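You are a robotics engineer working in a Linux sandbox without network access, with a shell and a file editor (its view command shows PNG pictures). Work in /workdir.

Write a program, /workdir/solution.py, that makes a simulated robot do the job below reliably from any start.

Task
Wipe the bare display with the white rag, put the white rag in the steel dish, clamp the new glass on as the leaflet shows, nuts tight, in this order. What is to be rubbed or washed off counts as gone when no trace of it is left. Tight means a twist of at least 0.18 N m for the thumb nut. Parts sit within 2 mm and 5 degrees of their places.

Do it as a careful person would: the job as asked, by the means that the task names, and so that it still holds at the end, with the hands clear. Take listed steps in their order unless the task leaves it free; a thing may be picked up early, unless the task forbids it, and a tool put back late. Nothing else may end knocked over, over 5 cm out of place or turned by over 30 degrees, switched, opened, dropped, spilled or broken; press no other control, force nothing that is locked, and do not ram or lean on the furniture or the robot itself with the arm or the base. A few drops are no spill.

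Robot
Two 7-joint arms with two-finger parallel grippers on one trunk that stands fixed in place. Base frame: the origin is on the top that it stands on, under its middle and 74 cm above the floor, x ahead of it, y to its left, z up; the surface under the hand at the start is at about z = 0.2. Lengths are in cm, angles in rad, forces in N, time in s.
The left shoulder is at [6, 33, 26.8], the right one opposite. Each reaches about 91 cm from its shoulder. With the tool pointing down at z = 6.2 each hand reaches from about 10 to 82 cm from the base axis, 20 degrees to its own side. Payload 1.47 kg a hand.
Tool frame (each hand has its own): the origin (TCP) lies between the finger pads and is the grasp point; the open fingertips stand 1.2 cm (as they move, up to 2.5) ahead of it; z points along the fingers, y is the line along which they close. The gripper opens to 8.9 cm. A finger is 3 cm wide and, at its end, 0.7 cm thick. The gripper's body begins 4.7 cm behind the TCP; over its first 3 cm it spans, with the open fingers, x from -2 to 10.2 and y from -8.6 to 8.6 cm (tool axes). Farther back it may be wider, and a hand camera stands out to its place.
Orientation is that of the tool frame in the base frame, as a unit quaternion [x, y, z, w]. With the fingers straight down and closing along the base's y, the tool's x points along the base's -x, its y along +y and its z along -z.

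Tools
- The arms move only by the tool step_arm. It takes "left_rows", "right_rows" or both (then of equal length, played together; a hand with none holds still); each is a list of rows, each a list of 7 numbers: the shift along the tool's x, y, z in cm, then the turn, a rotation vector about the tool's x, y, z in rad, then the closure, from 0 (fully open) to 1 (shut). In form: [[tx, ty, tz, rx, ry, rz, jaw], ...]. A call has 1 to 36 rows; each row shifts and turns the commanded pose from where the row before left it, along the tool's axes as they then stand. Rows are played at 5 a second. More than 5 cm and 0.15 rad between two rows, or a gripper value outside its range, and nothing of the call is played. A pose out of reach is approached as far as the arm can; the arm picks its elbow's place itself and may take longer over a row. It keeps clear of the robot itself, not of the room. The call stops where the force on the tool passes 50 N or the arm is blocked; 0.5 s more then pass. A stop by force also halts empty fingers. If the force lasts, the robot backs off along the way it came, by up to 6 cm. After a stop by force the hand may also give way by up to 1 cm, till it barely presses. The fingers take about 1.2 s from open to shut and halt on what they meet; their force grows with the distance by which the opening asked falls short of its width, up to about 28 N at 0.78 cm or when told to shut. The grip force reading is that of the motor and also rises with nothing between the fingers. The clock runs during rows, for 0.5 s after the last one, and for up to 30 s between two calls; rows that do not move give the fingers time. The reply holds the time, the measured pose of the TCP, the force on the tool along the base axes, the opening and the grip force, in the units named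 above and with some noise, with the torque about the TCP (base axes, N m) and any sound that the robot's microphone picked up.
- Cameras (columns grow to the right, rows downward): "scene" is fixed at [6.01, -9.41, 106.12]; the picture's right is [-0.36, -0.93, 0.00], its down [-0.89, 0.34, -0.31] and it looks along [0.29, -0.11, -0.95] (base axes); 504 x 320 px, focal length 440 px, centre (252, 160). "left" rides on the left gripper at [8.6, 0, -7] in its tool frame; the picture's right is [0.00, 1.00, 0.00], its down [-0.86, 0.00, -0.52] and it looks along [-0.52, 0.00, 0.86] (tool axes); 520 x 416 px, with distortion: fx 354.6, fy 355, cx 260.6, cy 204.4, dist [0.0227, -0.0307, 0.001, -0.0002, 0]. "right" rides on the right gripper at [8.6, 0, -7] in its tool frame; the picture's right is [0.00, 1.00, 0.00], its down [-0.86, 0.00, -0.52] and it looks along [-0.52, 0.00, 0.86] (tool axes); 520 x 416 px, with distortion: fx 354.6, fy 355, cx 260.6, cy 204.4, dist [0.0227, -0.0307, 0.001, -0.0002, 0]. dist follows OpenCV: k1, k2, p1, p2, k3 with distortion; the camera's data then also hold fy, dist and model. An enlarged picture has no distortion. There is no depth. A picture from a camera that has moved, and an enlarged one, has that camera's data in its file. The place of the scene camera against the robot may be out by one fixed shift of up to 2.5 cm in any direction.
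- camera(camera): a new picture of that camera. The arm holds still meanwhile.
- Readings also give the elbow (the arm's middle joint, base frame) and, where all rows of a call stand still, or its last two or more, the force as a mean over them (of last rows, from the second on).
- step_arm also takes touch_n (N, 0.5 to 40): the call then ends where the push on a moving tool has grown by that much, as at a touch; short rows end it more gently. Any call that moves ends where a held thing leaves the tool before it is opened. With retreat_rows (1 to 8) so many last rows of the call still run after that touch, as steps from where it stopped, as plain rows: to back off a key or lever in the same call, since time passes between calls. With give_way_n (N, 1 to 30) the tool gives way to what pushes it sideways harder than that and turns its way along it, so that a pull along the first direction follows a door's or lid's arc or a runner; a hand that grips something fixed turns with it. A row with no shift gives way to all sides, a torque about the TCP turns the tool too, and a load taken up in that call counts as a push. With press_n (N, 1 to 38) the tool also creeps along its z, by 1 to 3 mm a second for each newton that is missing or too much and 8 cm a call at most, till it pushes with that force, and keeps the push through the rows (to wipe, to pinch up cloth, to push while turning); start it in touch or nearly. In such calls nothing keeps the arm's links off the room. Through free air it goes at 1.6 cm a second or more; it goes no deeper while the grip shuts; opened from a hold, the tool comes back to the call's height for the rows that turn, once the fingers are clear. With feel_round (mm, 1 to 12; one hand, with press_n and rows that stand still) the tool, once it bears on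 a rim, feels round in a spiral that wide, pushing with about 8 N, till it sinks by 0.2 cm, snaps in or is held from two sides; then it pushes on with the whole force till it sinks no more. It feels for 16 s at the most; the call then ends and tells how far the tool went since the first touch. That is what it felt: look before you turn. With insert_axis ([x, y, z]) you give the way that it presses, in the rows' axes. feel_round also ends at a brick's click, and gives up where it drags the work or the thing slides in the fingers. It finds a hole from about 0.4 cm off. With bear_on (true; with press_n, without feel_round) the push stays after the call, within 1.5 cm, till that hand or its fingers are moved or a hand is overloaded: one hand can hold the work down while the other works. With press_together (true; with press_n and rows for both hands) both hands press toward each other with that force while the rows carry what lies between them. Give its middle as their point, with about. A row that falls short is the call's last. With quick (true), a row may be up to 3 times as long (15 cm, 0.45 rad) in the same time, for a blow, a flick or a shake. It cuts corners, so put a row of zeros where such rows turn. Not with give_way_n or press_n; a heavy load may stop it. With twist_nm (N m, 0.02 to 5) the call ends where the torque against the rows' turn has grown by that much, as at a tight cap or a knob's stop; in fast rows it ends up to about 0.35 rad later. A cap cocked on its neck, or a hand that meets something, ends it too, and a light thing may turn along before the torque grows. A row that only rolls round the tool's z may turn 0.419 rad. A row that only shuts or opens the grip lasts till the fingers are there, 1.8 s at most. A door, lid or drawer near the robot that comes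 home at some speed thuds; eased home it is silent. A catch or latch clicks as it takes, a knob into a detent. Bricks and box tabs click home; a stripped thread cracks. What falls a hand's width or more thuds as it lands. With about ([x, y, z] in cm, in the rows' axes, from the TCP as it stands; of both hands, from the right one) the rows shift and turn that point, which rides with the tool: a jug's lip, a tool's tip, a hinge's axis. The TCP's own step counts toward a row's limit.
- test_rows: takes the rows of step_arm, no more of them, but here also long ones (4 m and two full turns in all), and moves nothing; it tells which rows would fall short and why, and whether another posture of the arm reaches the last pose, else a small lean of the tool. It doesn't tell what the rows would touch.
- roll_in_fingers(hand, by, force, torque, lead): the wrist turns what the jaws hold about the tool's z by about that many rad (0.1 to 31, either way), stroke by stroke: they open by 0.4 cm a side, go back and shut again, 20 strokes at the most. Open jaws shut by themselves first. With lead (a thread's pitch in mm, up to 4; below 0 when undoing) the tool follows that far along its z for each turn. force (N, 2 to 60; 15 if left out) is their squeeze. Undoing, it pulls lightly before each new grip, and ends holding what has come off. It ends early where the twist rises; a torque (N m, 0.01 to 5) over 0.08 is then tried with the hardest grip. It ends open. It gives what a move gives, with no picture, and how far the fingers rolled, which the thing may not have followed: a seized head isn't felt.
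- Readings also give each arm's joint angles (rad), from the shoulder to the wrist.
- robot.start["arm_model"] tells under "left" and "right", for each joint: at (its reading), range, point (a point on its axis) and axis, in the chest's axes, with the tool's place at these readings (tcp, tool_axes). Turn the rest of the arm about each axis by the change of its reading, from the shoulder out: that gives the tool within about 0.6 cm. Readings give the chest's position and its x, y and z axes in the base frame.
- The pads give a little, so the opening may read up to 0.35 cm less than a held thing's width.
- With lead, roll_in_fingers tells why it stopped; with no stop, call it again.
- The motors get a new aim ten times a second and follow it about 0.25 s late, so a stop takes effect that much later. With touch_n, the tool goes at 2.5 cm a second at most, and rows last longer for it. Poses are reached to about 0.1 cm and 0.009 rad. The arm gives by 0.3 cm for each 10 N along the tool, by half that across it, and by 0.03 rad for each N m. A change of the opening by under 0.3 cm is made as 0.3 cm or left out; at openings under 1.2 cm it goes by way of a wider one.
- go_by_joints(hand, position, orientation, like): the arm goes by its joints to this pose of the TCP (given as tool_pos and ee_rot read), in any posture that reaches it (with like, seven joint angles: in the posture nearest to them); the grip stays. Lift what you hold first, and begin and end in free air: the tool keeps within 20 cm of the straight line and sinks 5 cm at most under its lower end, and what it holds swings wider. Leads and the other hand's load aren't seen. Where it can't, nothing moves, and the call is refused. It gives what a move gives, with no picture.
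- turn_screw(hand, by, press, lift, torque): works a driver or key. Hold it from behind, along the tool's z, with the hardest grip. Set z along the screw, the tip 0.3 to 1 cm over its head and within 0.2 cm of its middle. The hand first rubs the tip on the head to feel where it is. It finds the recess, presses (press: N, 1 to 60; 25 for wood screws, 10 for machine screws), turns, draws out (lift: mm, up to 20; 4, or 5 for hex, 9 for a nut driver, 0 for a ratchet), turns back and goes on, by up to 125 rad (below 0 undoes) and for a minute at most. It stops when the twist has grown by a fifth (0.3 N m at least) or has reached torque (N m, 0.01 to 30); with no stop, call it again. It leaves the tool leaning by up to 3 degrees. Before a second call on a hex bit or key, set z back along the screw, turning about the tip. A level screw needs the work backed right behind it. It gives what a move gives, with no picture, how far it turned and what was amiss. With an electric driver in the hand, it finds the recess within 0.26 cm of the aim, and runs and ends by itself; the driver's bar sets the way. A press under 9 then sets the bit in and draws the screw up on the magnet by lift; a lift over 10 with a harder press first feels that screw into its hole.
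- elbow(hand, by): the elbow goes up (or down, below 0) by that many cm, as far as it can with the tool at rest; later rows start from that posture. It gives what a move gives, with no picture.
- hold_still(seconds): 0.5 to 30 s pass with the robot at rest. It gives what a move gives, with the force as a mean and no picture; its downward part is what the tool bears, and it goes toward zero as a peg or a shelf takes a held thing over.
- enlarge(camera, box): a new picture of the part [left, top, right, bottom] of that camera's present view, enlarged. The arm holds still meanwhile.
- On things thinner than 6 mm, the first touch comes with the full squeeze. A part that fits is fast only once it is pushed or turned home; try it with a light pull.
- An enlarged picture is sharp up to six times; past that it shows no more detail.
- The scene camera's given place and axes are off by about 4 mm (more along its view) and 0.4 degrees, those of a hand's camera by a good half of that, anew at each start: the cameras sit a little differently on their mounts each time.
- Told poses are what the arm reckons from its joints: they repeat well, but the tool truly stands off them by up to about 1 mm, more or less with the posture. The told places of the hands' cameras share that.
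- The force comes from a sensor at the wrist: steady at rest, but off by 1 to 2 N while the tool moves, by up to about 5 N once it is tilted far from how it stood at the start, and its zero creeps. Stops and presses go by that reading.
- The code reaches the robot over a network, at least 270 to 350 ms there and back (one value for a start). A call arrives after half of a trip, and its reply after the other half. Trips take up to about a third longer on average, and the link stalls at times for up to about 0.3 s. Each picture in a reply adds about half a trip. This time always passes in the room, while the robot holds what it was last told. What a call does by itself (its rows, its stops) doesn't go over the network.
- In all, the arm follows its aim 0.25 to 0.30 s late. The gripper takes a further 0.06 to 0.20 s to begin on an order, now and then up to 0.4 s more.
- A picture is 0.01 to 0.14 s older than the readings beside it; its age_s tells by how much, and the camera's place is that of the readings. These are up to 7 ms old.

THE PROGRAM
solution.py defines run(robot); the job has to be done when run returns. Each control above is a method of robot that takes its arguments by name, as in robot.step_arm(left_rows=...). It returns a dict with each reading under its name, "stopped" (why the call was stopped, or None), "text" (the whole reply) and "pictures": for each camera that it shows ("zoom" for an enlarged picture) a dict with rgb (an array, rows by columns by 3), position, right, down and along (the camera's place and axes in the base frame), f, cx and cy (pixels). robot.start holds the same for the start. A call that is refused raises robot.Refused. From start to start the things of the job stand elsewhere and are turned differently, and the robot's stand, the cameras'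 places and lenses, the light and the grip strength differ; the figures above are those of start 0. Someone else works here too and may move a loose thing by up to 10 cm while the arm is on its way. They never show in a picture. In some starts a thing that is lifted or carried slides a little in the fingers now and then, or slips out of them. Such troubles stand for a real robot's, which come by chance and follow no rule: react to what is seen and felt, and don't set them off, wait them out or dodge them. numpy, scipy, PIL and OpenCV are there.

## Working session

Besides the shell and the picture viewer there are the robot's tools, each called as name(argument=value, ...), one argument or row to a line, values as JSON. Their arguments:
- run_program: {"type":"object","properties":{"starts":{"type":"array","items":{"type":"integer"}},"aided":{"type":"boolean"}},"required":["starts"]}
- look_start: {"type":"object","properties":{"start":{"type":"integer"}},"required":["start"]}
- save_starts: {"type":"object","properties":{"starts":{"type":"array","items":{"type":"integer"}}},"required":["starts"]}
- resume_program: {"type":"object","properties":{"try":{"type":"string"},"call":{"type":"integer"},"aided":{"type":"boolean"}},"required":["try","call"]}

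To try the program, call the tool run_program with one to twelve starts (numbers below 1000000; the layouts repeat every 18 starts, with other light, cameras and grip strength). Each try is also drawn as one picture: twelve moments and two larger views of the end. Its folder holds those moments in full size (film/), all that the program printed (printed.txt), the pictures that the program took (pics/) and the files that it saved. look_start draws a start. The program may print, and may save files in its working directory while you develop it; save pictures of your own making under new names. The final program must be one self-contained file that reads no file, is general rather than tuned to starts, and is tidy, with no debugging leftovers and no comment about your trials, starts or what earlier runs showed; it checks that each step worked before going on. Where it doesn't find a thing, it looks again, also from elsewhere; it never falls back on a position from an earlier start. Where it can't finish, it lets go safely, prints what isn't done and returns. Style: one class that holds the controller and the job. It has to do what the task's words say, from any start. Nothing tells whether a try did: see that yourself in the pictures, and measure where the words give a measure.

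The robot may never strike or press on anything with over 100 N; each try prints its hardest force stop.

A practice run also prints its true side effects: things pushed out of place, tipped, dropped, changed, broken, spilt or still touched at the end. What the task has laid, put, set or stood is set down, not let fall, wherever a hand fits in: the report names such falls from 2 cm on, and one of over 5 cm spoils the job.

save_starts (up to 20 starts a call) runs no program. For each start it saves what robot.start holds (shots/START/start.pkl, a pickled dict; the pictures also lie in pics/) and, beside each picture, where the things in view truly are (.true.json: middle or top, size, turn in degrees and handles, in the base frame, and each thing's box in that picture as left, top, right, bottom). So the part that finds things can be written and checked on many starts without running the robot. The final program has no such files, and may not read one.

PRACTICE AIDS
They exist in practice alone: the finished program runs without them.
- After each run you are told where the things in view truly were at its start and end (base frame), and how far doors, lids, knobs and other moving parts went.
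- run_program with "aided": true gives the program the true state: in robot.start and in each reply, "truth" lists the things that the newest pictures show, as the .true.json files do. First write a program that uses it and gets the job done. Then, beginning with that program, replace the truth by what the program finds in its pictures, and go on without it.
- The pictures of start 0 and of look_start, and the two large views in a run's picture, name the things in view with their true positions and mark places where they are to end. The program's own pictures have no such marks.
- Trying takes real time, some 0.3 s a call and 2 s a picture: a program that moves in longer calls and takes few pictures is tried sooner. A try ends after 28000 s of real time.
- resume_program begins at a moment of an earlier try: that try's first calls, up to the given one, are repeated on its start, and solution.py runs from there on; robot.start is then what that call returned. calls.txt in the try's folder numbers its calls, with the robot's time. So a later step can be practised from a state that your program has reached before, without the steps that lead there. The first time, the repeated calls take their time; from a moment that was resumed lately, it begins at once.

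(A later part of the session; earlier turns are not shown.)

```bash
cd /workdir && cat src/b_sight.py
```

```text
# ---------------------------------------------------------------------- pictures


def ramp(value, low, high):
    return np.clip((value - low) / (high - low), 0, 1)


def sample(image, pixels):
    """The image's values at these pixels; 0 outside."""
    flat = np.asarray(pixels, np.float32)
    if flat.ndim != 3:
        flat = flat.reshape(-1, 1, 2)
    values = np.concatenate([cv2.remap(image, flat[first:first + 30000], None, cv2.INTER_LINEAR)
                             for first in range(0, len(flat), 30000)])
    return values.reshape(np.shape(pixels)[:-1] + image.shape[2:])


def tints(rgb):
    """log(red / green), log(blue / green) and log(green) of each pixel."""
    red, green, blue = np.log(cv2.GaussianBlur(rgb, (0, 0), 0.8) + 4).transpose(2, 0, 1)
    return red - green, blue - green, green


def colour_cast(rgb):
    """The camera's tint, judged by the mat; None if too little of the mat shows."""
    red, blue, green = tints(rgb)
    mat = (red < -0.4) & (blue > 0) & (blue < 0.42) & (green > 3.5)
    return np.array([np.median(red[mat]), np.median(blue[mat])]) - MAT_TINT if mat.mean() > 0.15 else None


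def colour_maps(view):
    """For each colour by which things are told apart, how much each pixel has of it (0 to 1)."""
    red, blue, green = tints(view.rgb)
    red, blue = red - np.float32(view.cast[0]), blue - np.float32(view.cast[1])
    small = cv2.resize(np.where(view.free > 0, green, np.median(green)), None, fx=0.25, fy=0.25)
    ground = cv2.medianBlur((small * 40).astype(np.uint8), 41).astype(np.float32) / 40
    light = green - cv2.resize(ground, green.shape[::-1])
    span = int(np.clip(2.5 * view.focal[0] / view.camera[2, 3], 15, 70)) | 1
    shade = green - cv2.resize(cv2.morphologyEx(small, cv2.MORPH_CLOSE, np.ones((span, span))), green.shape[::-1])
    grey = ramp(np.hypot(red, blue), 0.5, 0.25)
    azure = ramp(blue + 0.27 * red, 0.08, 0.2)
    return {"red": ramp(red, 0.35, 0.7) * ramp(blue, -0.85, -0.6),
            "brass": ramp(blue, -0.35, -0.6) * ramp(red, 0.7, 0.55),
            "orange": ramp(red, 0.3, 0.55) * ramp(blue, -0.5, -0.75),
            "blue": azure * ramp(light, -1.6, -1.2),
            "mat": ramp(red, -0.3, -0.55) * (1 - azure),
            "grey": grey * ramp(light, -0.9, -0.5),
            "cloth": grey * ramp(red - blue, 0.04, 0.11) * ramp(light, -0.9, -0.5),
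            "white": grey * ramp(light, 0.0, 0.3),
            "dark": grey * ramp(shade, -0.35, -0.75),
            "black": ramp(shade, -0.8, -1.5)}


def hide(view, points):
    """Take what a solid with these corners covers out of the view."""
    ahead = apply(inverse(view.camera), points)[:, 2] > 1.0
    if ahead.sum() > 2:
        pixels = np.clip(project(view, np.asarray(points)[ahead]), -5000, 5000)
        cv2.fillConvexPoly(view.free, cv2.convexHull(pixels.astype(np.int32)), 0.0)


def from_above(views, colour, z, window, cell):
    """A colour's map on the level z, merged from the views. What none of them shows is filled in."""
    x, y = np.meshgrid(np.arange(window[0], window[2], cell), np.arange(window[1], window[3], cell))
    points = np.stack([x, y, np.full_like(x, z)], -1)
    total, weights = np.zeros(x.shape, np.float32), np.zeros(x.shape, np.float32)
    for view in views:
        pixels = project(view, points)
        distance = np.linalg.norm(points - view.camera[:3, 3], axis=-1)
        weight = (sample(view.free, pixels) > 0.99) * (40 / distance).astype(np.float32) ** 8
        total += weight * sample(view.colours[colour], pixels)
        weights += weight
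    nearest = distance_transform_edt(weights == 0, return_distances=False, return_indices=True)
    return (total / np.maximum(weights, 1e-6))[tuple(nearest)]


def stencil(polygons, heading, cell):
    """A filter that gives the mean just inside a shape less the mean just outside it."""
    half = int((max(np.linalg.norm(corners, axis=1).max() for corners in polygons) + 1) / cell)
    fine = np.zeros((4 * (2 * half + 1),) * 2, np.uint8)
    turn = level(0, 0, 0, heading)[:2, :2]
    cv2.fillPoly(fine, [np.round(((corners @ turn.T / cell + half) * 4 + 1.5) * 8).astype(np.int32)
                        for corners in polygons], 1, shift=3)
    bands = []
    for region, start, end in ((fine, 0.04, 0.7), (1 - fine, 0.15, 0.7)):
        depth = cv2.distanceTransform(region, cv2.DIST_L2, 3) * cell / 4
        band = cv2.resize(((depth > start) & (depth < end)).astype(np.float32), None, fx=0.25, fy=0.25,
                          interpolation=cv2.INTER_AREA)
        bands.append(band / band.sum())
    return bands[0] - bands[1]


def matches(views, patches, z, headings, window, cell, most):
    """The level poses at which coloured shapes match the views best, as (score, pose)."""
    maps = [from_above(views, colour, z, window, cell) for colour, _ in patches]
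    best, turns = np.full(maps[0].shape, -1.0, np.float32), np.zeros(maps[0].shape)
    for heading in headings:
        score = sum(cv2.filter2D(value, -1, stencil(polygons, heading, cell), borderType=cv2.BORDER_REPLICATE)
                    for value, (_, polygons) in zip(maps, patches)) / len(patches)
        turns[score > best] = heading
        best = np.maximum(best, score)
    found = []
    for _ in range(most):
        row, column = np.unravel_index(best.argmax(), best.shape)
        found.append((float(best[row, column]),
                      level(window[0] + column * cell, window[1] + row * cell, z, turns[row, column])))
        cv2.circle(best, (int(column), int(row)), int(1.8 / cell), -1.0, -1)
    return found


def visible_edges(view, kind, pose):
    """The points of a thing's edges that the camera sees, in its own frame, with their directions.

    Where a side shows, its foot is the outline and its top a crease, which is fainter.
    """
    points, normals = kind.points.copy(), kind.normals
    towards = apply(inverse(pose), view.camera[:3, 3]) - points
    lean = (towards * normals).sum(1) / np.linalg.norm(towards, axis=1)
    side = lean * kind.wall * pixels_per_cm(view, pose) * (np.arange(len(points)) < kind.rim)
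    crease = side > 2.5
    points[(side > 0) & ~crease, 2] -= kind.wall
    feet = points[crease] - (0, 0, kind.wall)
    return np.r_[points, feet], np.r_[normals, normals[crease]], np.r_[crease, np.zeros(len(feet), bool)]


def edge_pixels(view, pose, points, normals):
    """Where edge points are seen, and the direction across the edge in the picture."""
    pixels = project(view, apply(pose, points))
    along = project(view, apply(pose, points + 0.01 * np.cross((0, 0, 1), normals))) - pixels
    return pixels, along[:, ::-1] * (1, -1) / np.linalg.norm(along, axis=1, keepdims=True)


def pixels_per_cm(view, pose):
    return view.focal[0] / max(apply(inverse(view.camera), pose[:3, 3])[2], 3.0)


def best_of(view, kind, pose, moves, blur):
    """Of the pose's variants, the one whose edges lie on the most edges of the picture."""
    points, normals, crease = visible_edges(view, kind, pose)
    across = edge_pixels(view, pose, points, normals)[1]
    sigma = max(1.0, blur * pixels_per_cm(view, pose))
    smooth = cv2.GaussianBlur(view.rgb, (0, 0), sigma)
    scale = sigma * 2.5 / (smooth.mean(2, keepdims=True) + 15) * view.free[..., None]
    right, down = (cv2.Sobel(smooth, -1, dx, 1 - dx, scale=1 / 8) * scale for dx in (1, 0))
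    poses = pose @ np.array(moves)
    pixels = project(view, points @ poses[:, :3, :3].transpose(0, 2, 1) + poses[:, None, :3, 3])
    step = np.linalg.norm(sample(right, pixels) * across[:, :1] + sample(down, pixels) * across[:, 1:], axis=-1)
    return poses[(step / (step + 0.4) @ np.where(crease, 0.5, 1.0)).argmax()]


def find_edges(view, kind, pose, reach):
    """Look across each model edge for the picture's edge, up to reach cm away."""
    points, normals, crease = visible_edges(view, kind, pose)
    pixels, across = edge_pixels(view, pose, points, normals)
    reach = max(1.5, reach * pixels_per_cm(view, pose))
    offsets = np.arange(-np.ceil(reach) - 2, np.ceil(reach) + 2.1, 0.5)
    lines = pixels[:, None] + offsets[None, :, None] * across[:, None]
    aside = across[:, None, ::-1] * (1, -1)
    profile = sum(sample(view.smooth, lines + shift * aside) for shift in (-1.5, 0, 1.5)) / 3
    step = np.linalg.norm((profile[:, 4:] - profile[:, :-4]) @ kind.channels, axis=-1)
    step /= profile.mean((1, 2))[:, None] + 15
    offsets = offsets[2:-2]
    peak = (step[:, 1:-1] >= step[:, :-2]) & (step[:, 1:-1] > step[:, 2:])
    merit = peak * np.sqrt(step[:, 1:-1]) * np.exp(-(offsets[1:-1] / reach) ** 2)
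    rows, at = np.arange(len(points)), merit.argmax(1) + 1
    before, top, after = (step[rows, at + shift] for shift in (-1, 0, 1))
    offset = offsets[at] + 0.25 * (before - after) / np.minimum(before - 2 * top + after, -1e-6)
    seen = sample(view.free, lines).min(1) > 0.99
    strength = seen * (merit.max(1) > 0) * ramp(top, 0.04, 0.25) * np.where(crease, 0.4, 1.0)
    return Record(points=points, across=across, found=pixels + offset[:, None] * across, offset=offset,
                  weight=strength, seen=seen, crease=crease)


def misfit(view, pose, edges, camera=None):
    return ((project(view, apply(pose, edges.points), camera) - edges.found) * edges.across).sum(1)


def adjust(errors, weights, values, spread, slack):
    """Robust least squares for values that are expected within spread of zero."""
    for _ in range(3):
        error = errors(values)
        slopes = np.transpose([(errors(values + 1e-4 * unit) - error) / 1e-4 for unit in np.eye(len(values))])
        weight = weights / (1 + (error / slack) ** 2) ** 2 / slack ** 2 / 4
        values = values - np.linalg.solve(slopes.T * weight @ slopes + np.diag(spread ** -2.0),
                                          slopes.T @ (weight * error) + values / spread ** 2)
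    return values


def fit(views, kind, guess, spread, start=None):
    """Refine a thing's pose on the views' edges. spread: how far off the guess may be (x, y, z, turns).

    Returns the pose, the share of its edges in view and the share of those that the pictures bear out.
    """
    def pose_of(values):
        return guess @ frame(values[:3], values[3:])

    offset = np.eye(4) if start is None else inverse(guess) @ start
    values, scale = np.r_[offset[:3, 3], turn_of(offset)], pixels_per_cm(views[0], guess)
    for reach in (0.25, 0.15, 0.08, 0.05):
        edges = [find_edges(view, kind, pose_of(values), reach) for view in views]
        values = adjust(lambda v: np.concatenate([misfit(view, pose_of(v), e) for view, e in zip(views, edges)]),
                        np.concatenate([e.weight for e in edges]), values, np.array(spread),
                        max(0.7, 0.5 * reach * scale))
    edges = [find_edges(view, kind, pose_of(values), 0.05) for view in views]
    seen = np.concatenate([e.seen[~e.crease] for e in edges])
    borne = np.concatenate([((e.weight > 0.2) & (np.abs(e.offset) < max(1.0, 0.05 * scale)))[~e.crease]
                            for e in edges])
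    return Record(kind=kind, pose=pose_of(values), seen=seen.mean(), support=borne.sum() / max(seen.sum(), 1))


def mat_in(views):
    """The corners of the mat, the largest blue patch on the bench."""
    cell = 0.25
    count, labels = cv2.connectedComponents((from_above(views, "mat", MAT, BENCH, cell) > 0.5).astype(np.uint8))
    if count < 2:
        raise RuntimeError("the mat was not found")
    mat = labels == 1 + np.bincount(labels.ravel())[1:].argmax()
    near, right, far, left = (cell * np.percentile(side[side.any(1)].argmax(1), 20)
                              for side in (mat, mat.T, mat[:, ::-1], mat.T[:, ::-1]))
    x0, y0, x1, y1 = np.add(BENCH, (near, right, -far, -left)) - cell / 2
    return np.array([(x0, y0), (x1, y0), (x1, y1), (x0, y1)])


def rags_in(views, window, z):
    """Patches of cloth of the rag's size, folded or spread."""
    cloth = from_above(views, "cloth", z + 1.3, window, 0.2)
    mask = cv2.morphologyEx((cloth > 0.6).astype(np.uint8), cv2.MORPH_OPEN, np.ones((7, 7)))
    found = []
    for outline in cv2.findContours(mask, cv2.RETR_EXTERNAL, cv2.CHAIN_APPROX_NONE)[0]:
        middle, sides, degrees = cv2.minAreaRect(outline)
        area = cv2.contourArea(outline) * 0.2 ** 2
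        if 12 < area < 75 and max(sides) * 0.2 < 13:
            pose = level(*(np.array(middle) * 0.2 + window[:2]), z, np.radians(degrees + 90 * (sides[1] > sides[0])))
            rim = apply(pose, np.c_[slab(max(sides) * 0.2, min(sides) * 0.2, 1.0), np.full(20, 1.3)])
            found.append(Record(kind=SPREAD_RAG if area > 31 else RAG, pose=pose, area=area,
                                score=cloth[cv2.fillPoly(0 * mask, [outline], 1) > 0].mean(),
                                support=area / np.prod(sides) / 0.2 ** 2,
                                seen=max(sample(view.free, project(view, rim)).mean() for view in views)))
    return [patch for patch in found if patch.seen > 0.7]


def sightings(views, kind, near=None, reach=None, most=1, any_turn=True):
    """The likeliest places of a kind of thing, anywhere on the bench or within reach of a pose."""
    window, cell, z = BENCH, 0.2, kind.rests
    if near is not None:
        half = reach + np.hypot(*kind.size[:2]) / 2 + 1
        window, z = (*(near[:2, 3] - half), *(near[:2, 3] + half)), near[2, 3]
        cell = float(np.clip(half / 90, 0.06, 0.2))
    if kind.soft:
        return rags_in(views, window, z)
    step = 0.5 / max(kind.size)
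    if not kind.period:
        headings = [0.0]
    else:
        headings = np.arange(0, kind.period, step) if any_turn else heading_of(near) + np.arange(-3, 4) * step
    found = []
    for score, pose in matches(views, kind.patches, z + kind.size[2], headings, window, cell, most):
        pose = at_height(pose, z)
        view = min(views, key=lambda v: 100 * (1 - find_edges(v, kind, pose, 0.1).seen.mean())
                   + np.linalg.norm(v.camera[:3, 3] - pose[:3, 3]))
        found.append(fit([view], kind, pose, (0.3, 0.3, 0.15, 0.02, 0.02, 0.1)))
        found[-1].score = score
    return found


def refound(view, kind, last):
    """A thing's pose by its edges alone, close to where it last was; for when glare hides its colour."""
    shifts = np.arange(-0.72, 0.73, 0.12)
    moves = [level(x, y, 0, turn) for x in shifts for y in shifts for turn in ((-0.03, 0, 0.03) if kind.period else (0,))]
    return fit([view], kind, best_of(view, kind, last, moves, 0.08), (0.3, 0.3, 0.15, 0.02, 0.02, 0.05))


def contrast(view, kind, pose):
    """How much more of its colours a thing shows just inside its edges than just outside."""
    steps = []
    for colour, polygons in kind.patches:
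        points, normals = edge_points(polygons, kind.size[2])
        inside, outside = (sample(view.colours[colour], project(view, apply(pose, points + depth * normals))).mean()
                           for depth in (-0.2, 0.4))
        steps.append(inside - outside)
    return float(np.mean(steps))


def tumbled(view, kind, pose):
    """The pose of a thing that may lie aslant or on top of others, from a rough guess."""
    chance = np.random.default_rng(0)
    for scale in (1.0, 1.0, 0.8, 0.6, 0.45, 0.3, 0.2, 0.12):
        sight = apply(inverse(pose), view.camera[:3, 3])
        steps = chance.normal(size=(300, 6)) * scale * (0.3, 0.3, 0.9, 0.16, 0.09 if kind.period else 0.16, 0.06)
        moves = [frame((x, y, 0) + depth * sight / np.linalg.norm(sight), turn) for x, y, depth, *turn in steps]
        pose = best_of(view, kind, pose, [np.eye(4), *moves], (0.03 + 0.22 * scale) * min(1.0, kind.size[1] / 5))
    pose = max((pose, pose @ level(0, 0, 0, np.pi)), key=lambda either: contrast(view, kind, either))
    seen = fit([view], kind, pose, (0.3, 0.3, 0.3, 0.05, 0.05, 0.05))
    seen.score = contrast(view, kind, seen.pose)
    return seen


def face_of(views, pose):
    """The brightness of the display's face, 20 cells a cm. The darkest view counts, which removes glare."""
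    x, y = np.meshgrid(np.arange(-5.2, 5.6, 0.05), np.arange(-2.5, 2.5, 0.05))
    faces = []
    for view in views:
        pixels = project(view, apply(refound(view, DISPLAY, pose).pose, np.stack([x, y, 0 * x + DISPLAY.size[2]], -1)))
        faces.append(np.where(sample(view.free, pixels) > 0.99, sample(view.rgb.mean(2), pixels), 255))
    return np.min([cv2.GaussianBlur(face.astype(np.float32), (0, 0), 3) for face in faces], 0)


def smear_left(before, after):
    """How much of the smear's mottled pattern still shows on the face where it shows most (0 to 1)."""
    plain = cv2.erode(((before < 90) & (after < 45)).astype(np.float32), np.ones((17, 17)))

    def mean(values, reach):
        return cv2.GaussianBlur(plain * values, (0, 0), reach)

    old, new = (face - mean(face, 4) / (mean(1, 4) + 1e-6) for face in (before, after))
    shared, whole, fresh = mean(old * new, 12), mean(old * old, 12), mean(new * new, 12)
    return float((np.maximum(shared, 0) ** 3 / (whole + 0.3 * whole.mean() + 0.01) ** 2 / (fresh + 0.01)).max())


def held_pose(view, kind, expected):
    """How a thing sits between the fingers, where it may have slid or tipped."""
    about = frame((*apply(inverse(expected), view.tool[:3, 3])[:2], kind.size[2] / 2))
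    rolls = (0,) if kind.period else (-0.24, -0.12, 0, 0.12, 0.24)
    pitches = np.arange(-5, 6) * min(0.06, 0.3 / kind.size[0])
    moves = [frame((x, 0, z)) @ about @ frame(turn=(roll, pitch, 0)) @ inverse(about)
             for x in np.arange(-1, 1.01, 0.1) for z in (-0.4, -0.2, 0, 0.2) for pitch in pitches for roll in rolls]
    spread = (0.5, 0.15, 0.15, 0.02 if kind.period else 0.1, 0.1, 0.02)
    found = [fit([view], kind, expected, spread, start) for start in (None, best_of(view, kind, expected, moves, 0.05))]
    return found[1] if found[1].support > found[0].support + 0.03 else found[0]


def calibrate(views, bed):
    """From views of the jig's bed from opposite sides: where it lies and how the camera sits on the hand."""
    def unpack(values):
        return bed @ level(values[0], values[1], 0, values[2]), frame(values[3:6], values[6:])

    def errors(values):
        pose, mount = unpack(values)
        return np.concatenate([misfit(view, pose, e, mounted(view, mount)) for view, e in zip(views, edges)])

    values, spread = np.zeros(9), np.array([1.0, 1.0, 0.1, 0.3, 0.3, 0.3, 0.006, 0.006, 0.006])
    edges = [find_edges(view, BED, sightings([view], BED, bed, 2.0, any_turn=False)[0].pose, 0.05) for view in views]
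    for slack in (20.0, 6.0, 2.0, 0.7):
        values = adjust(errors, np.concatenate([e.weight for e in edges]), values, spread, slack)
        for view in views:
            view.camera = mounted(view, unpack(values)[1])
        edges = [find_edges(view, BED, unpack(values)[0], min(0.4, slack / 10)) for view in views]
    agree = np.abs(errors(values))[np.concatenate([e.seen for e in edges])] < 1.5
    return *unpack(values), agree.mean()
```

```bash
cd /workdir && cat src/c_motion.py
```

```text
class Job:
    """The controller of both arms and the job that it carries out."""

    def __init__(self, robot):
        self.robot = robot
        self.state = dict(robot.start)
        self.chest = np.eye(4)
        self.chest[:3, :3] = np.transpose(self.state["chest axes"])
        self.chest[:3, 3] = self.state["chest position"]
        self.links = {hand: self.read_links(self.state["arm_model"][hand]) for hand in HANDS}
        self.postures = {}
        self.aim = {hand: self.tool(hand) for hand in HANDS}
        self.opening = dict.fromkeys(HANDS, FULL_OPENING)
        self.load = dict.fromkeys(HANDS)
        self.mount = {hand: np.eye(4) for hand in HANDS}
        self.cast = {hand: np.zeros(2) for hand in HANDS}
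        self.jig = {}
        self.leaflet = self.mat = self.rest = self.smear = None
        self.overview, self.things = [], []

    # ------------------------------------------------------------------ readings

    def call(self, control, **arguments):
        """Use a control, keep its readings and raise the alarm if a hand has lost its load."""
        reply = getattr(self.robot, control)(**arguments)
        self.state.update(reply)
        left_tool = "left the tool" in (reply["stopped"] or "")
        for hand, thing in self.load.items():
            if thing is not None and (left_tool or self.width(hand) < self.opening[hand] + 0.2):
                thing.pose, thing.upset = at_height(flat(self.tool(hand) @ thing.in_hand), MAT), True
                self.load[hand], self.aim[hand] = None, self.tool(hand)
                raise RuntimeError(f"the {thing.kind.name} slipped out of the fingers")
        return reply

    def tool(self, hand):
        turn = Rotation.from_quat(self.state[hand + "_ee_rot"]).as_rotvec()
        return frame(self.state[hand + "_tool_pos"], turn)

    def joints(self, hand):
        return np.array(self.state[hand + "_joint angles"], float)

    def width(self, hand):
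        return self.state[hand + "_width"]

    def style(self, hand):
        return "folded" if abs(self.joints(hand)[4]) > np.pi / 2 else "upright"

    # ------------------------------------------------------------------ kinematics

    def read_links(self, model):
        axes = np.array(model["axis"]) @ self.chest[:3, :3].T
        home = frame(model["tcp"], Rotation.from_matrix(np.transpose(model["tool_axes"])).as_rotvec())
        return Record(zero=np.array(model["at"]), limits=np.array(model["range"]), home=self.chest @ home,
                      points=apply(self.chest, model["point"]),
                      axes=axes / np.linalg.norm(axes, axis=1, keepdims=True))

    def chain(self, hand, joints):
        """The tool's pose at these joint angles, and a point on and the direction of each axis."""
        links = self.links[hand]
        turn, shift, points, axes = np.eye(3), np.zeros(3), [], []
        for point, axis, angle in zip(links.points, links.axes, joints - links.zero):
            points.append(turn @ point + shift)
            axes.append(turn @ axis)
            turn = turn @ cv2.Rodrigues(axis * angle)[0]
            shift = points[-1] - turn @ point
        moved = np.eye(4)
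        moved[:3, :3], moved[:3, 3] = turn, shift
        return moved @ links.home, np.array(points), np.array(axes)

    def polar(self, hand, pose):
        """Distance and bearing of a pose from the arm's column."""
        x, y = pose[:2, 3] - self.links[hand].points[0, :2]
        return np.hypot(x, y), np.arctan2(y, x)

    def from_polar(self, hand, radius, bearing, z):
        x, y = self.links[hand].points[0, :2] + radius * np.array([np.cos(bearing), np.sin(bearing)])
        return pointing_down(x, y, z, bearing)

    def solve(self, hand, pose, joints, twist):
        """Joint angles for the pose, from a guess, with the forearm's twist held; None if out of reach."""
        joints = np.array(joints, float)
        for _ in range(25):
            tool, points, axes = self.chain(hand, joints)
            turn = cv2.Rodrigues(pose[:3, :3] @ tool[:3, :3].T)[0].ravel()
            error = np.r_[(pose[:3, 3] - tool[:3, 3]) / 20, turn, twist - joints[4]]
            if np.abs(error).max() < 1e-3:
                return joints
            jacobian = np.r_[np.cross(axes, tool[:3, 3] - points).T / 20, axes.T, np.eye(7)[4:5]]
            step = np.linalg.solve(jacobian.T @ jacobian + 1e-4 * np.eye(7), jacobian.T @ error)
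            joints += step * min(1.0, 0.5 / np.abs(step).max())
        return None

    def posture(self, hand, style, pose):
        """The joint angles with which the arm takes a pose in that style; None if it cannot."""
        key = (hand, style, *np.round(pose[:3, 3] * 2), *np.round(pose[:3, 2], 2))
        if key not in self.postures:
            self.postures[key] = self.arm_posture(hand, style, pose)
        if self.postures[key] is None:
            return None
        joints = self.postures[key].copy()
        roll = self.chain(hand, joints)[0][:3, :3].T @ pose[:3, 0]
        axis = self.links[hand].axes[6] @ self.links[hand].home[:3, 2]
        joints[6] = wrap(joints[6] + np.sign(axis) * np.arctan2(roll[1], roll[0]))
        return joints if abs(joints[6]) < self.links[hand].limits[6, 1] - 0.15 else None

    def arm_posture(self, hand, style, pose):
        radius, bearing = self.polar(hand, pose)
        swing = bearing * np.sign(self.links[hand].axes[0, 2])
        if style == "folded":
            seed, twists = [swing + 0.7, 0.6, -1.0, 1.9, -2.5, -0.95, 0.0], (-2.5, -2.25, -2.75)
        else:
            seed, twists = [swing, 0.0, 0.0, 2.2, 0.0, 0.9, 0.0], (np.interp(radius, (24, 34), (-0.6, 0)),)
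        low, high = self.links[hand].limits[:6].T
        for twist in twists:
            joints = seed
            for share in (0.0, 0.5):
                on_the_way = self.from_polar(hand, 40 + share * (radius - 40), bearing, pose[2, 3])
                joints = None if joints is None else self.solve(hand, on_the_way, joints, twist)
            if joints is not None:
                roll = self.chain(hand, joints)[0][:3, :3].T @ pose[:3, 0]
                unrolled = pose @ frame(turn=(0, 0, -np.arctan2(roll[1], roll[0])))
                joints = self.solve(hand, unrolled, joints, twist)
            if joints is not None and np.all((joints[:6] > low + 0.05) & (joints[:6] < high - 0.05)):
                if joints[3] > 0.62:
                    return joints
        return None

    def clearance(self, hand, joints, opening, load=None):
        """The least distance of arm, hand and load from columns, mast, wall and leaflet."""
        tool, points, _ = self.chain(hand, joints)
        side = opening / 2
        balls = [(0, 0, -9, 4.5), (9.5, 0, -8.5, 3.5), (4.5, 0, -11, 3.0)]
        for sign in (-1, 1):
            balls += [(0, sign * (side + 2.2), -5, 2.0), (0, sign * (side + 0.6), fingertip(opening) - 1, 1.2)]
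        if load is not None:
            half = load.kind.size[0] / 2
            reach = np.arange(0, half, 3.0)
            balls += [(*apply(load.in_hand, (x, 0, 0)), 2.0) for x in np.r_[reach - half + 1, half - 1 - reach]]
        balls = np.array(balls, float)
        centres, radii = apply(tool, balls[:, :3]), balls[:, 3]
        column = COLUMN_RADIUS + np.interp(tool[2, 3], (2.0, 5.4), (1.9, 0.0))
        gaps = [np.hypot(*(centres[:, :2] - self.links[other].points[0, :2]).T) - radii - column for other in HANDS]
        centres = np.r_[centres, points[[3, 5, 6]], [(points[3] + points[5]) / 2]]
        radii = np.r_[radii, 7.0, 5.5, 4.5, 6.0]
        x, y, z = centres.T
        gaps.append(np.hypot(x + 2, y) - radii - 4)
        gaps.append(np.maximum(np.hypot(np.maximum(x - 7, 0), y) - 3, z - 9) - radii)
        wall = self.jig["right"][1, 3] - WALL_FROM_JIG if self.jig else -76.0
        gaps.append(y - wall - radii)
        if self.leaflet is not None:
            along, deep, high = apply(inverse(self.leaflet), centres).T
            outside = np.array([np.abs(along) - LEAFLET.width / 2, high - LEAFLET.height,
                                high * np.cos(LEAFLET.slope) - deep * np.sin(LEAFLET.slope)])
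            gaps.append(np.hypot(np.maximum(outside[0], 0), np.maximum(outside[1:].max(0), 0))
                        + np.minimum(outside.max(0), 0) - radii - 0.7)
        return float(np.concatenate(gaps).min())

    def room_at(self, arm, pose, opening, load=None):
        """The clearance with which the arm takes a pose and the hovering pose above it."""
        room = np.inf
        for z in {pose[2, 3], max(pose[2, 3], HOVER)}:
            joints = self.posture(*arm, at_height(pose, z))
            if joints is None:
                return -np.inf
            room = min(room, self.clearance(arm[0], joints, opening, load))
        return room

    # ------------------------------------------------------------------ moving

    def path_is_clear(self, hand, start, end):
        """Whether the straight way in joint space stays clear and does not sag."""
        opening, load = self.width(hand), self.load[hand]
        floor = min(HOVER, *(self.chain(hand, joints)[0][2, 3] for joints in (start, end))) - 0.6
        needed = min(0.5, *(self.clearance(hand, joints, opening, load) for joints in (start, end))) - 0.3
        for share in np.linspace(0, 1, 4 + int(np.abs(end - start).max() / 0.12))[1:-1]:
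            joints = start + share * (end - start)
            tool = self.chain(hand, joints)[0]
            dip = 0 if load is None else abs(tool[2, 0]) * load.kind.size[0] / 2
            if tool[2, 3] - dip < floor or self.clearance(hand, joints, opening, load) < needed:
                return False
        return True

    def route(self, hand, style, start, end):
        """Postures that lead from start to end: straight, or by way of a roomier place."""
        if self.path_is_clear(hand, start, end):
            return [end]
        first, last = (self.chain(hand, joints)[0] for joints in (start, end))
        (r0, b0), (r1, b1) = self.polar(hand, first), self.polar(hand, last)
        top = max(first[2, 3], last[2, 3])
        for rise in (1.5, 5.0, 10.0):
            for radius in ((r0 + r1) / 2, 32.0, 26.0, 38.0):
                for stops in ([((b0 + b1) / 2, 0.5)], [(b0, 0), (b1, 1)], [(b0, 0), (b0, 1), (b1, 1)],
                              [(b0, 0), (b1, 0), (b1, 1)]):
                    way = [self.posture(hand, style, self.from_polar(hand, radius, bearing, top + rise))
                           for bearing, _ in stops]
                    if any(joints is None for joints in way):
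                        continue
                    for joints, (_, share) in zip(way, stops):
                        joints[6] = start[6] + share * (end[6] - start[6])
                    way = [start, *way, end]
                    roomy = all(self.clearance(hand, joints, self.width(hand), self.load[hand]) > 0.5
                                for joints in way[1:-1])
                    if roomy and all(self.path_is_clear(hand, a, b) for a, b in zip(way, way[1:])):
                        return way[1:]
        return None

    def hop(self, hand, joints, pose=None):
        """Go to a posture by the joints, in pieces if it is far. False if the robot refuses."""
        start = self.joints(hand)
        pieces = int(np.abs(joints - start)[[0, 1, 3, 4, 5]].max() / 1.3) + 1
        for piece in range(1, pieces + 1):
            like = start + (joints - start) * piece / pieces
            aim = pose if piece == pieces and pose is not None else self.chain(hand, like)[0]
            try:
                reply = self.call("go_by_joints", hand=hand, position=aim[:3, 3].tolist(), like=like.tolist(),
                                  orientation=Rotation.from_matrix(aim[:3, :3]).as_quat().tolist())
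            except self.robot.Refused:
                return False
            self.aim[hand] = self.tool(hand) if reply["stopped"] else aim
            if reply["stopped"]:
                return False
        return True

    def change_style(self, hand, style):
        """Fold or unfold the wrist, high up in the open."""
        station = self.from_polar(hand, 32.0, -0.25, 33.0) @ frame(turn=(0, 0, -1.3))
        if not self.travel((hand, self.style(hand)), station):
            return False
        start, end = self.joints(hand), self.posture(hand, style, station)
        return all(self.hop(hand, start + share * (end - start)) for share in (0.3, 0.7, 1.0))

    def travel(self, arm, pose):
        """Bring the tool to a pose in free air, over the top of everything. False if there is no way."""
        hand, style = arm
        end = self.posture(hand, style, pose)
        if end is None:
            return False
        self.rise(hand)
        if style != self.style(hand) and not self.change_style(hand, style):
            return False
        way = self.route(hand, style, self.joints(hand), end)
        if way is None:
            return False
        return all(self.hop(hand, joints) for joints in way[:-1]) and self.hop(hand, end, pose)

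    def rise(self, hand):
        if self.tool(hand)[2, 3] < HOVER - 0.5:
            self.slide(hand, at_height(self.aim[hand], HOVER))

    def go(self, arm, pose):
        """Send the other arm out of the way and this one to a pose in free air."""
        self.park("left" if arm[0] == "right" else "right")
        if not self.travel(arm, pose):
            raise RuntimeError(f"the {arm[0]} arm could not get to its place")

    def park(self, hand):
        """Take the arm, and a folded arm's elbow too, out of the other one's way."""
        style = self.style(hand)
        place = pointing_down(*PARKING[hand, style], 0.0)
        if apart(self.tool(hand), place) < 2:
            return
        if not self.travel((hand, style), place):
            self.rise(hand)
        elif style == "folded":
            tucked = self.solve(hand, place, self.joints(hand), -2.85)
            if tucked is not None:
                self.hop(hand, tucked, place)

    def rows(self, hand, start, end, step):
        """Rows for step_arm that lead straight from one pose to another."""
        shift, turn = end[:3, 3] - start[:3, 3], turn_of(inverse(start) @ end)
        count = int(max(1, np.ceil(np.linalg.norm(shift) / step), np.ceil(np.linalg.norm(turn) / 0.12)))
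        jaw = float(np.clip(1 - self.opening[hand] / FULL_OPENING, 0, 1))
        axes = [(start @ frame(turn=turn * row / count))[:3, :3] for row in range(count)]
        return [[*map(float, shift @ turned / count), *map(float, turn / count), jaw] for turned in axes]

    def slide(self, hand, pose, step=2.0, **options):
        """Move the tool straight to a pose; returns why it stopped on the way, if it did.

        The rows start from the commanded pose, which is steadier than the measured one.
        """
        start, stopped = self.aim[hand], None
        rows = self.rows(hand, start, pose, step)
        while rows and not stopped:
            stopped = self.call("step_arm", **{hand + "_rows": rows[:36]}, **options)["stopped"]
            rows = rows[36:]
        way, got = pose[:3, 3] - start[:3, 3], self.tool(hand)[:3, 3]
        if stopped:
            pose = frame(way * (way @ (got - pose[:3, 3])) / max(way @ way, 1e-9)) @ pose
        self.aim[hand] = pose if np.linalg.norm(got - pose[:3, 3]) < 0.4 else self.tool(hand)
        return stopped

    def lower(self, hand, z, step=0.2, force=4.0):
        """Sink to a height, or till the tool touches something; returns whether it did."""
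        return bool(self.slide(hand, at_height(self.aim[hand], z), step, touch_n=force))

    def grip(self, hand, opening):
        """Move the fingers and return the opening at which they end."""
        self.opening[hand] = opening
        self.slide(hand, self.aim[hand])
        return self.width(hand)
```

```bash
cd /workdir && cat src/d_vision.py src/e_plan.py
```

```text
    # ------------------------------------------------------------------ looking

    def look(self, hand):
        """A picture from the hand's camera."""
        view = Record(hand=hand, tool=self.tool(hand), opening=self.width(hand))
        picture = self.robot.camera(camera=hand)["pictures"][hand]
        axes = np.transpose([picture["right"], picture["down"], picture["along"]])
        view.told = frame(picture["position"], Rotation.from_matrix(axes).as_rotvec())
        view.focal = np.array([picture["f"], picture.get("fy", picture["f"])])
        view.centre = np.array([picture["cx"], picture["cy"]]) - 0.5
        view.lens = np.array(picture.get("dist", np.zeros(5)), float)
        view.rgb = np.asarray(picture["rgb"], np.float32)
        view.arms = {side: self.chain(side, self.joints(side))[:2] for side in HANDS}
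        return self.develop(view)

    def develop(self, view):
        """Work out what a view needs before things are looked for in it."""
        view.camera = mounted(view, self.mount[view.hand])
        view.smooth = cv2.GaussianBlur(view.rgb, (0, 0), 0.7)
        view.free = np.ones(view.rgb.shape[:2], np.float32)
        load = self.load[view.hand]
        if load is None or load.kind.soft:
            self.hide_robot(view)
        if load is not None and load.kind.soft:
            hide(view, apply(view.tool, [(x, y, z) for x in (-3, 4) for y in (-1.6, 1.6) for z in (-3, 3.6)]))
        if self.leaflet is not None:
            hide(view, apply(self.leaflet, [(x * LEAFLET.width / 2, z / np.tan(LEAFLET.slope) + y, z)
                                            for x in np.linspace(-1.03, 1.03, 9) for y in (0, 6)
                                            for z in np.linspace(0, LEAFLET.height, 6)]))
        cast = colour_cast(view.rgb)
        view.cast = self.cast[view.hand] = self.cast[view.hand] if cast is None else cast
        view.colours = colour_maps(view)
        return view

    @staticmethod
    def hide_robot(view):
        """Take the hand's own fingers, the columns and the other arm out of a view."""
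        side, tip = view.opening / 2 - 0.25, fingertip(view.opening) + 0.25
        for sign in (-1, 1):
            hide(view, apply(view.tool, [(x, sign * (side + y), z) for x in (-1.8, 1.8) for y, z in
                                         ((0, tip), (1.3, tip), (0, -5), (5, -5), (2.6, tip - 4))]))
        cube = np.array(np.meshgrid(*[(-1, 1)] * 3)).reshape(3, -1).T
        for hand, (tool, points) in view.arms.items():
            hide(view, [(*(points[0, :2] + corner), z) for corner in disc(2 * COLUMN_RADIUS - 1, sides=12)
                        for z in (0, 2)])
            if hand != view.hand:
                hide(view, apply(tool, cube * (7, 9, 9) + (4, 0, -6)))
                for a, b in ((3, 5), (5, 6)):
                    hide(view, np.r_[points[a] + 5 * cube, points[b] + 5 * cube])

    def look_from(self, x, y, z, heading):
        """A picture from above a place, with whichever arm gets there; None if none does."""
        for turn in (0.0, 0.8, -0.8, 1.6, -1.6):
            pose = pointing_down(x, y, z, heading + turn)
            for arm in sorted(ARMS, key=lambda arm: (arm[0] == "left") != (y > -10)):
                load = self.load[arm[0]]
                if load is not None and arm[1] != self.style(arm[0]):
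                    continue
                if self.room_at(arm, pose, self.width(arm[0]), load) > 0.5:
                    self.park("left" if arm[0] == "right" else "right")
                    if self.travel(arm, pose):
                        return self.look(arm[0])
        return None

    # ------------------------------------------------------------------ finding things

    def survey(self):
        """Look over the bench and note where the leaflet, the mat and the things of the job are."""
        views = [view for view in (self.look_from(*place, np.pi / 2) for place in LOOKOUTS) if view]
        if not views:
            raise RuntimeError("the bench could not be looked over")
        foot = [("grey", [slab(LEAFLET.width, 2.0) + (0, 1)])]
        score, pose = matches(views, foot, MAT, np.radians(np.arange(-125, -54, 2.0)), (36, -70, 66, 20), 0.25, 1)[0]
        self.leaflet = at_height(pose, 0.0) if score > 0.3 else None
        self.overview = [self.develop(view) for view in views]
        self.things = [Record(kind=kind, pose=None, hint=None, origin=None, upset=False, failed=[], misses=0) for kind in
                       (BED, DISH, RAG, DISPLAY, GLASS, GUIDE, PAD, PLATE, WASHER, WASHER, NUT, NUT)]
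        for thing in self.things:
            self.spot(thing, self.overview)
        for thing in self.things:
            if thing.pose is None:
                self.search(thing)
        display, glass = (self.all_of(kind)[0].pose for kind in (DISPLAY, GLASS))
        self.rest = level(*(display[:3, 3] + glass[:3, 3]) / 2, heading_of(display) + np.pi / 2)

    def all_of(self, kind):
        return [thing for thing in self.things if thing.kind.name == kind.name]

    def spot(self, thing, views, reach=None):
        """Look for a thing in the views, everywhere or within reach of its last place; note where it is."""
        kind = thing.kind
        alike = [other.pose for other in self.things if other is not thing and other.pose is not None
                 and other.kind.patches[0][0] == kind.patches[0][0]]
        undisturbed = reach is not None and not thing.upset
        if reach is None:
            starts = [None]
        else:
            starts = [at_height(thing.pose, z) for z in LEVELS] if thing.upset and not kind.soft else [thing.pose]
        found = [seen for near in starts
                 for seen in sightings(views, kind, near, reach, 1 + len(alike), any_turn=not undisturbed)]
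        if thing.upset and not kind.soft:
            found = [tumbled(views[0], kind, seen.pose) for seen in found if seen.score > 0.2]
        found = [seen for seen in found if seen.seen > 0.4 and all(apart(seen.pose, pose) > 1.5 for pose in alike)]
        best = max(found, key=lambda seen: seen.score + seen.support, default=None)
        sure = best is not None and best.score + best.support > kind.sure and best.support > 0.75 * thing.upset
        if undisturbed and not kind.soft:
            again = refound(views[0], kind, thing.pose)
            if again.seen > 0.4 and again.support > max(0.8, best.support + 0.05 if sure else 0):
                best, sure = again, True
        if sure:
            turn = 0.0 if thing.pose is None else wrap(heading_of(thing.pose) - heading_of(best.pose))
            period = best.kind.period
            thing.kind = best.kind
            thing.pose = best.pose @ level(0, 0, 0, round(turn / period) * period if period else turn)
        thing.hint = best.pose if not sure and best is not None and best.score > 0.4 else None
        return sure

    def search(self, thing):
        """Look for a thing from above its last place and what resembles it, then from all over the bench."""
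        places, tried = list(LOOKOUTS + MORE_LOOKOUTS), []
        if thing.pose is not None:
            x, y = thing.pose[:2, 3]
            places = [(x, y, 22.0)] + sorted(places, key=lambda place: np.hypot(place[0] - x, place[1] - y))
        while places:
            if thing.hint is not None and len(tried) < 4 and all(apart(thing.hint, hint) > 3 for hint in tried):
                tried.append(thing.hint)
                places.insert(0, (*thing.hint[:2, 3], 16.0))
            place = places.pop(0)
            for heading in (np.pi / 2, -np.pi / 2):
                view = self.look_from(*place, heading)
                if view is None:
                    continue
                if thing.pose is not None and self.spot(thing, [view], 14.0):
                    return
                if self.spot(thing, [view]):
                    return
        raise RuntimeError(f"the {thing.kind.name} was not found")

    def still_there(self, thing, view):
        """Whether a view shows a thing as it last lay. If not, it is sought and its new place noted."""
        kind, before = thing.kind, self.lying(thing)
        if thing.upset or not self.spot(thing, [view], 1.0):
            thing.upset = True
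            if not self.spot(thing, [view], 12.0):
                self.search(thing)
                return False
        change = inverse(before) @ self.lying(thing)
        return (thing.kind is kind and np.hypot(*change[:2, 3]) < (0.5 if thing.upset else 1.0)
                and abs(change[2, 3]) < 0.3 and np.linalg.norm(turn_of(change)) < 0.2)

    def measure_jig(self, arm):
        """Look at the jig's bed from both ends: this gives its place and how the camera sits on the hand."""
        hand, bed = arm[0], self.all_of(BED)[0]
        views = []
        for turn in (0.0, np.pi):
            for back, z in ((0.0, HOVER), (9.0, 17.0)):
                pose = at_height(flat(bed.pose), z) @ pointing_down(0, 0, 0, turn) @ frame((back, 0, 0))
                if self.room_at(arm, pose, self.width(hand)) > 0:
                    self.go(arm, pose)
                    views.append(self.look(hand))
        if len(views) < 3:
            raise RuntimeError(f"the {hand} arm cannot look at the jig")
        pose, mount, agreement = calibrate(views, at_height(flat(bed.pose), BED.rests))
        if agreement < 0.6:
            self.search(bed)
            raise RuntimeError("the jig could not be measured")
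        mark = [sum(sample(view.colours["orange"], project(view, apply(pose, side * JIG_MARK))).sum()
                    for view in views) for side in (1, -1)]
        bed.pose = pose @ level(0, 0, 0, 0.0 if mark[0] > mark[1] else np.pi)
        self.jig[hand], self.mount[hand] = at_height(bed.pose, 0.0), mount
        for view in self.overview:
            view.camera = mounted(view, self.mount[view.hand])
        self.mat = mat_in(self.overview)

    # ------------------------------------------------------------------ planning grasps

    def obstacles(self, but):
        """Outline and top of everything that is known to lie on the bench, except one thing."""
        jig = self.jig["right"]
        solids = [(jig, slab(23.0, 11.0), JIG_TOP), (jig @ level(GUIDE_ALONG, 0, 0, np.pi), FORK, GUIDE.entry),
                  (self.rest, slab(21.0, 7.8), 0.6)]
        solids += [(jig, disc(0.8, x, sides=8), STUD.tip) for x in (-STUD.along, STUD.along)]
        solids += [(self.rest @ level(0, y, 0), slab(21.0, 0.8), DISPLAY.rests) for y in (-3.5, 3.5)]
        for thing in self.things:
            if thing is not but:
                base = self.lying(thing)
                solids += [(base, outline, base[2, 3] + top) for outline, top in thing.kind.solids]
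        return [(apply(flat(pose), np.c_[outline, np.zeros(len(outline))])[:, :2], top)
                for pose, outline, top in solids]

    def lying(self, thing):
        """A thing's pose as far as the hand can follow it, rid of small errors in height and tilt."""
        pose, kind, slack = thing.pose, thing.kind, 0.2 if thing.upset else 0.45
        if np.abs(pose[2, :2]) @ kind.size[:2] > max(1.5 * slack, 0.5 * (not kind.period)):
            lean = turn_of(inverse(flat(pose)) @ pose)
            return flat(pose) @ frame(turn=lean * min(1.0, 0.5 / np.linalg.norm(lean)))
        ground = MAT * (distance_to(self.mat, pose[:2, 3]) < 0)
        usual = kind.rests if MAT < kind.rests < pose[2, 3] + slack else ground
        return at_height(flat(pose), usual if abs(pose[2, 3] - usual) < slack else max(pose[2, 3], ground))

    @staticmethod
    def finger_room(obstacles, pose, opening, held, spare):
        """For fingers that close at this pose: how much higher they have to stay for what lies under their tips,
        up to spare, and the least gap between them or the hand and what is higher than that."""
        inner, outer, tip = max(held / 2, opening / 2 - 0.7) + 0.2, opening / 2 + 0.7, fingertip(held)
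        profile = [(inner, 0), ((inner + outer) / 2, 0)] + [(outer + y, up) for y, up in FINGER_BACK]
        hand = [(x, side * y, tip - up) for x in np.linspace(-1.5, 1.5, 5) for y, up in profile for side in (-1, 1)]
        points = apply(pose, hand + [(x, y, -4.7) for x in (4, 6, 8, 10.2) for y in (-2, 0, 2)])
        rise, room = 0.0, 2.0
        for outline, top in obstacles:
            gaps, over = distance_to(outline, points[:, :2]), top + 0.03 - points[:, 2]
            low = over < spare + 0.1
            rise, room = over[low & (gaps < 0.2)].max(initial=rise), gaps[~low].min(initial=room)
        return min(rise, spare), room

    def best_goal(self, arm, load, goals):
        """Of the goals, the one at which the arm has the most room with its load, and that room."""
        rooms = [min(self.room_at(arm, goal @ inverse(load.in_hand), load.kind.held + 1.0, load), 4.0)
                 for goal in goals]
        best = int(np.argmax([room - 0.3 * (rank // 2) for rank, room in enumerate(rooms)]))
        return best, rooms[best]

    def grasps(self, thing, offsets):
        """The ways in which fingers can close on a thing as it lies, the best first."""
        kind, base = thing.kind, self.lying(thing)
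        obstacles = [(outline, top) for outline, top in self.obstacles(thing) + [(self.mat, MAT), (slab(400, 400), 0)]
                     if distance_to(outline, base[:2, 3]) < kind.size[0] / 2 + 11]
        bite = kind.bite - 0.12 * min(thing.misses, 2)
        spare = kind.size[2] / 2 - bite
        turns = (0.0, np.pi) if kind.period else np.arange(24) * np.pi / 12
        found = []
        for offset, turn, play in itertools.product(offsets, turns, (1.4, 0.7)):
            grasp = level(0, 0, 0, turn) @ pointing_down(offset, 0, bite + fingertip(kind.held), 0.0)
            opening = min(kind.size[1] + play, FULL_OPENING)
            rise, gap = self.finger_room(obstacles, base @ grasp, opening, kind.held, spare)
            failed = sum(apart(grasp, other) < 0.5 and abs(np.sin(turn - heading_of(other))) < 0.4
                         for other in thing.failed)
            merit = (4 * min(gap, 0.8) - 3 * rise / spare - 0.8 * (offset != kind.offsets[0]) - 0.5 * abs(offset)
                     - 1.0 * (play < 1) - 4.0 * failed)
            grasp = lifted(grasp, rise)
            found.append(Record(grasp=grasp, pose=base @ grasp, opening=opening, feel=rise > 0, spare=spare - rise,
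                                in_hand=inverse(grasp) @ level(0, 0, 0, 0 if kind.period else turn), merit=merit))
        return sorted(found, key=lambda grasp: -grasp.merit)

    def plan(self, thing, goals, relay=False):
        """The best way to take a thing up so that it can be put at one of the goals; None if there is none.

        For a relay, which ends in the open, the thing may be taken anywhere along its length.
        """
        kind, best, at_goal = thing.kind, None, {}
        offsets = np.linspace(-1, 1, 11) * (kind.size[0] / 2 - 0.4) if relay and kind.period else kind.offsets
        for grasp in self.grasps(thing, offsets):
            for arm in ARMS:
                hand, style = arm
                effort = 0.3 * (apart(self.tool(hand), level(*PARKING[hand, self.style(hand)])) < 2)
                merit = grasp.merit - effort - 1.0 * (style != self.style(hand)) - 1.0 * relay
                if best is not None and merit + 1 < best.merit:
                    continue
                key = (arm, *np.round(grasp.in_hand[0], 1))
                if key not in at_goal:
                    at_goal[key] = self.best_goal(arm, Record(kind=kind, in_hand=grasp.in_hand), goals)[1]
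                room = at_goal[key] if at_goal[key] <= 0 else min(self.room_at(arm, grasp.pose, grasp.opening),
                                                                  at_goal[key], 2.0)
                if room > 0:
                    merit += room / 2 - 0.1 * abs(self.posture(*arm, grasp.pose)[6] - self.joints(hand)[6])
                    if best is None or merit > best.merit:
                        best = Record(**{**vars(grasp), "arm": arm, "merit": merit, "relay": relay})
        return best

    def free_spots(self, thing, near):
        """Level poses on the bare mat with room for a thing and the fingers, the nearest first."""
        x, y = np.meshgrid(np.arange(BENCH[0], BENCH[2], 2.0), np.arange(BENCH[1], BENCH[3], 2.0))
        places = np.c_[x.ravel(), y.ravel()]
        places = places[np.argsort(np.linalg.norm(places - near[:2, 3], axis=1))]
        length, width = thing.kind.size[:2]
        headings = np.arange(4) * np.pi / 4 if thing.kind.period else np.zeros(1)
        spine = np.linspace(-1, 1, 7)[:, None] * max(length - width, 0) / 2
        ways = np.c_[np.cos(headings), np.sin(headings)]
        points = places[:, None, None] + spine * ways[:, None]
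        room = -distance_to(self.mat, points) - 1.0
        for outline, _ in self.obstacles(thing):
            room = np.minimum(room, distance_to(outline, points))
        fits = (room.min(2) > width / 2 + 1.2) & (room[..., 3] > width / 2 + 2.4)
        return [level(*places[place], MAT, headings[turn]) for place, turn in np.argwhere(fits)]
```

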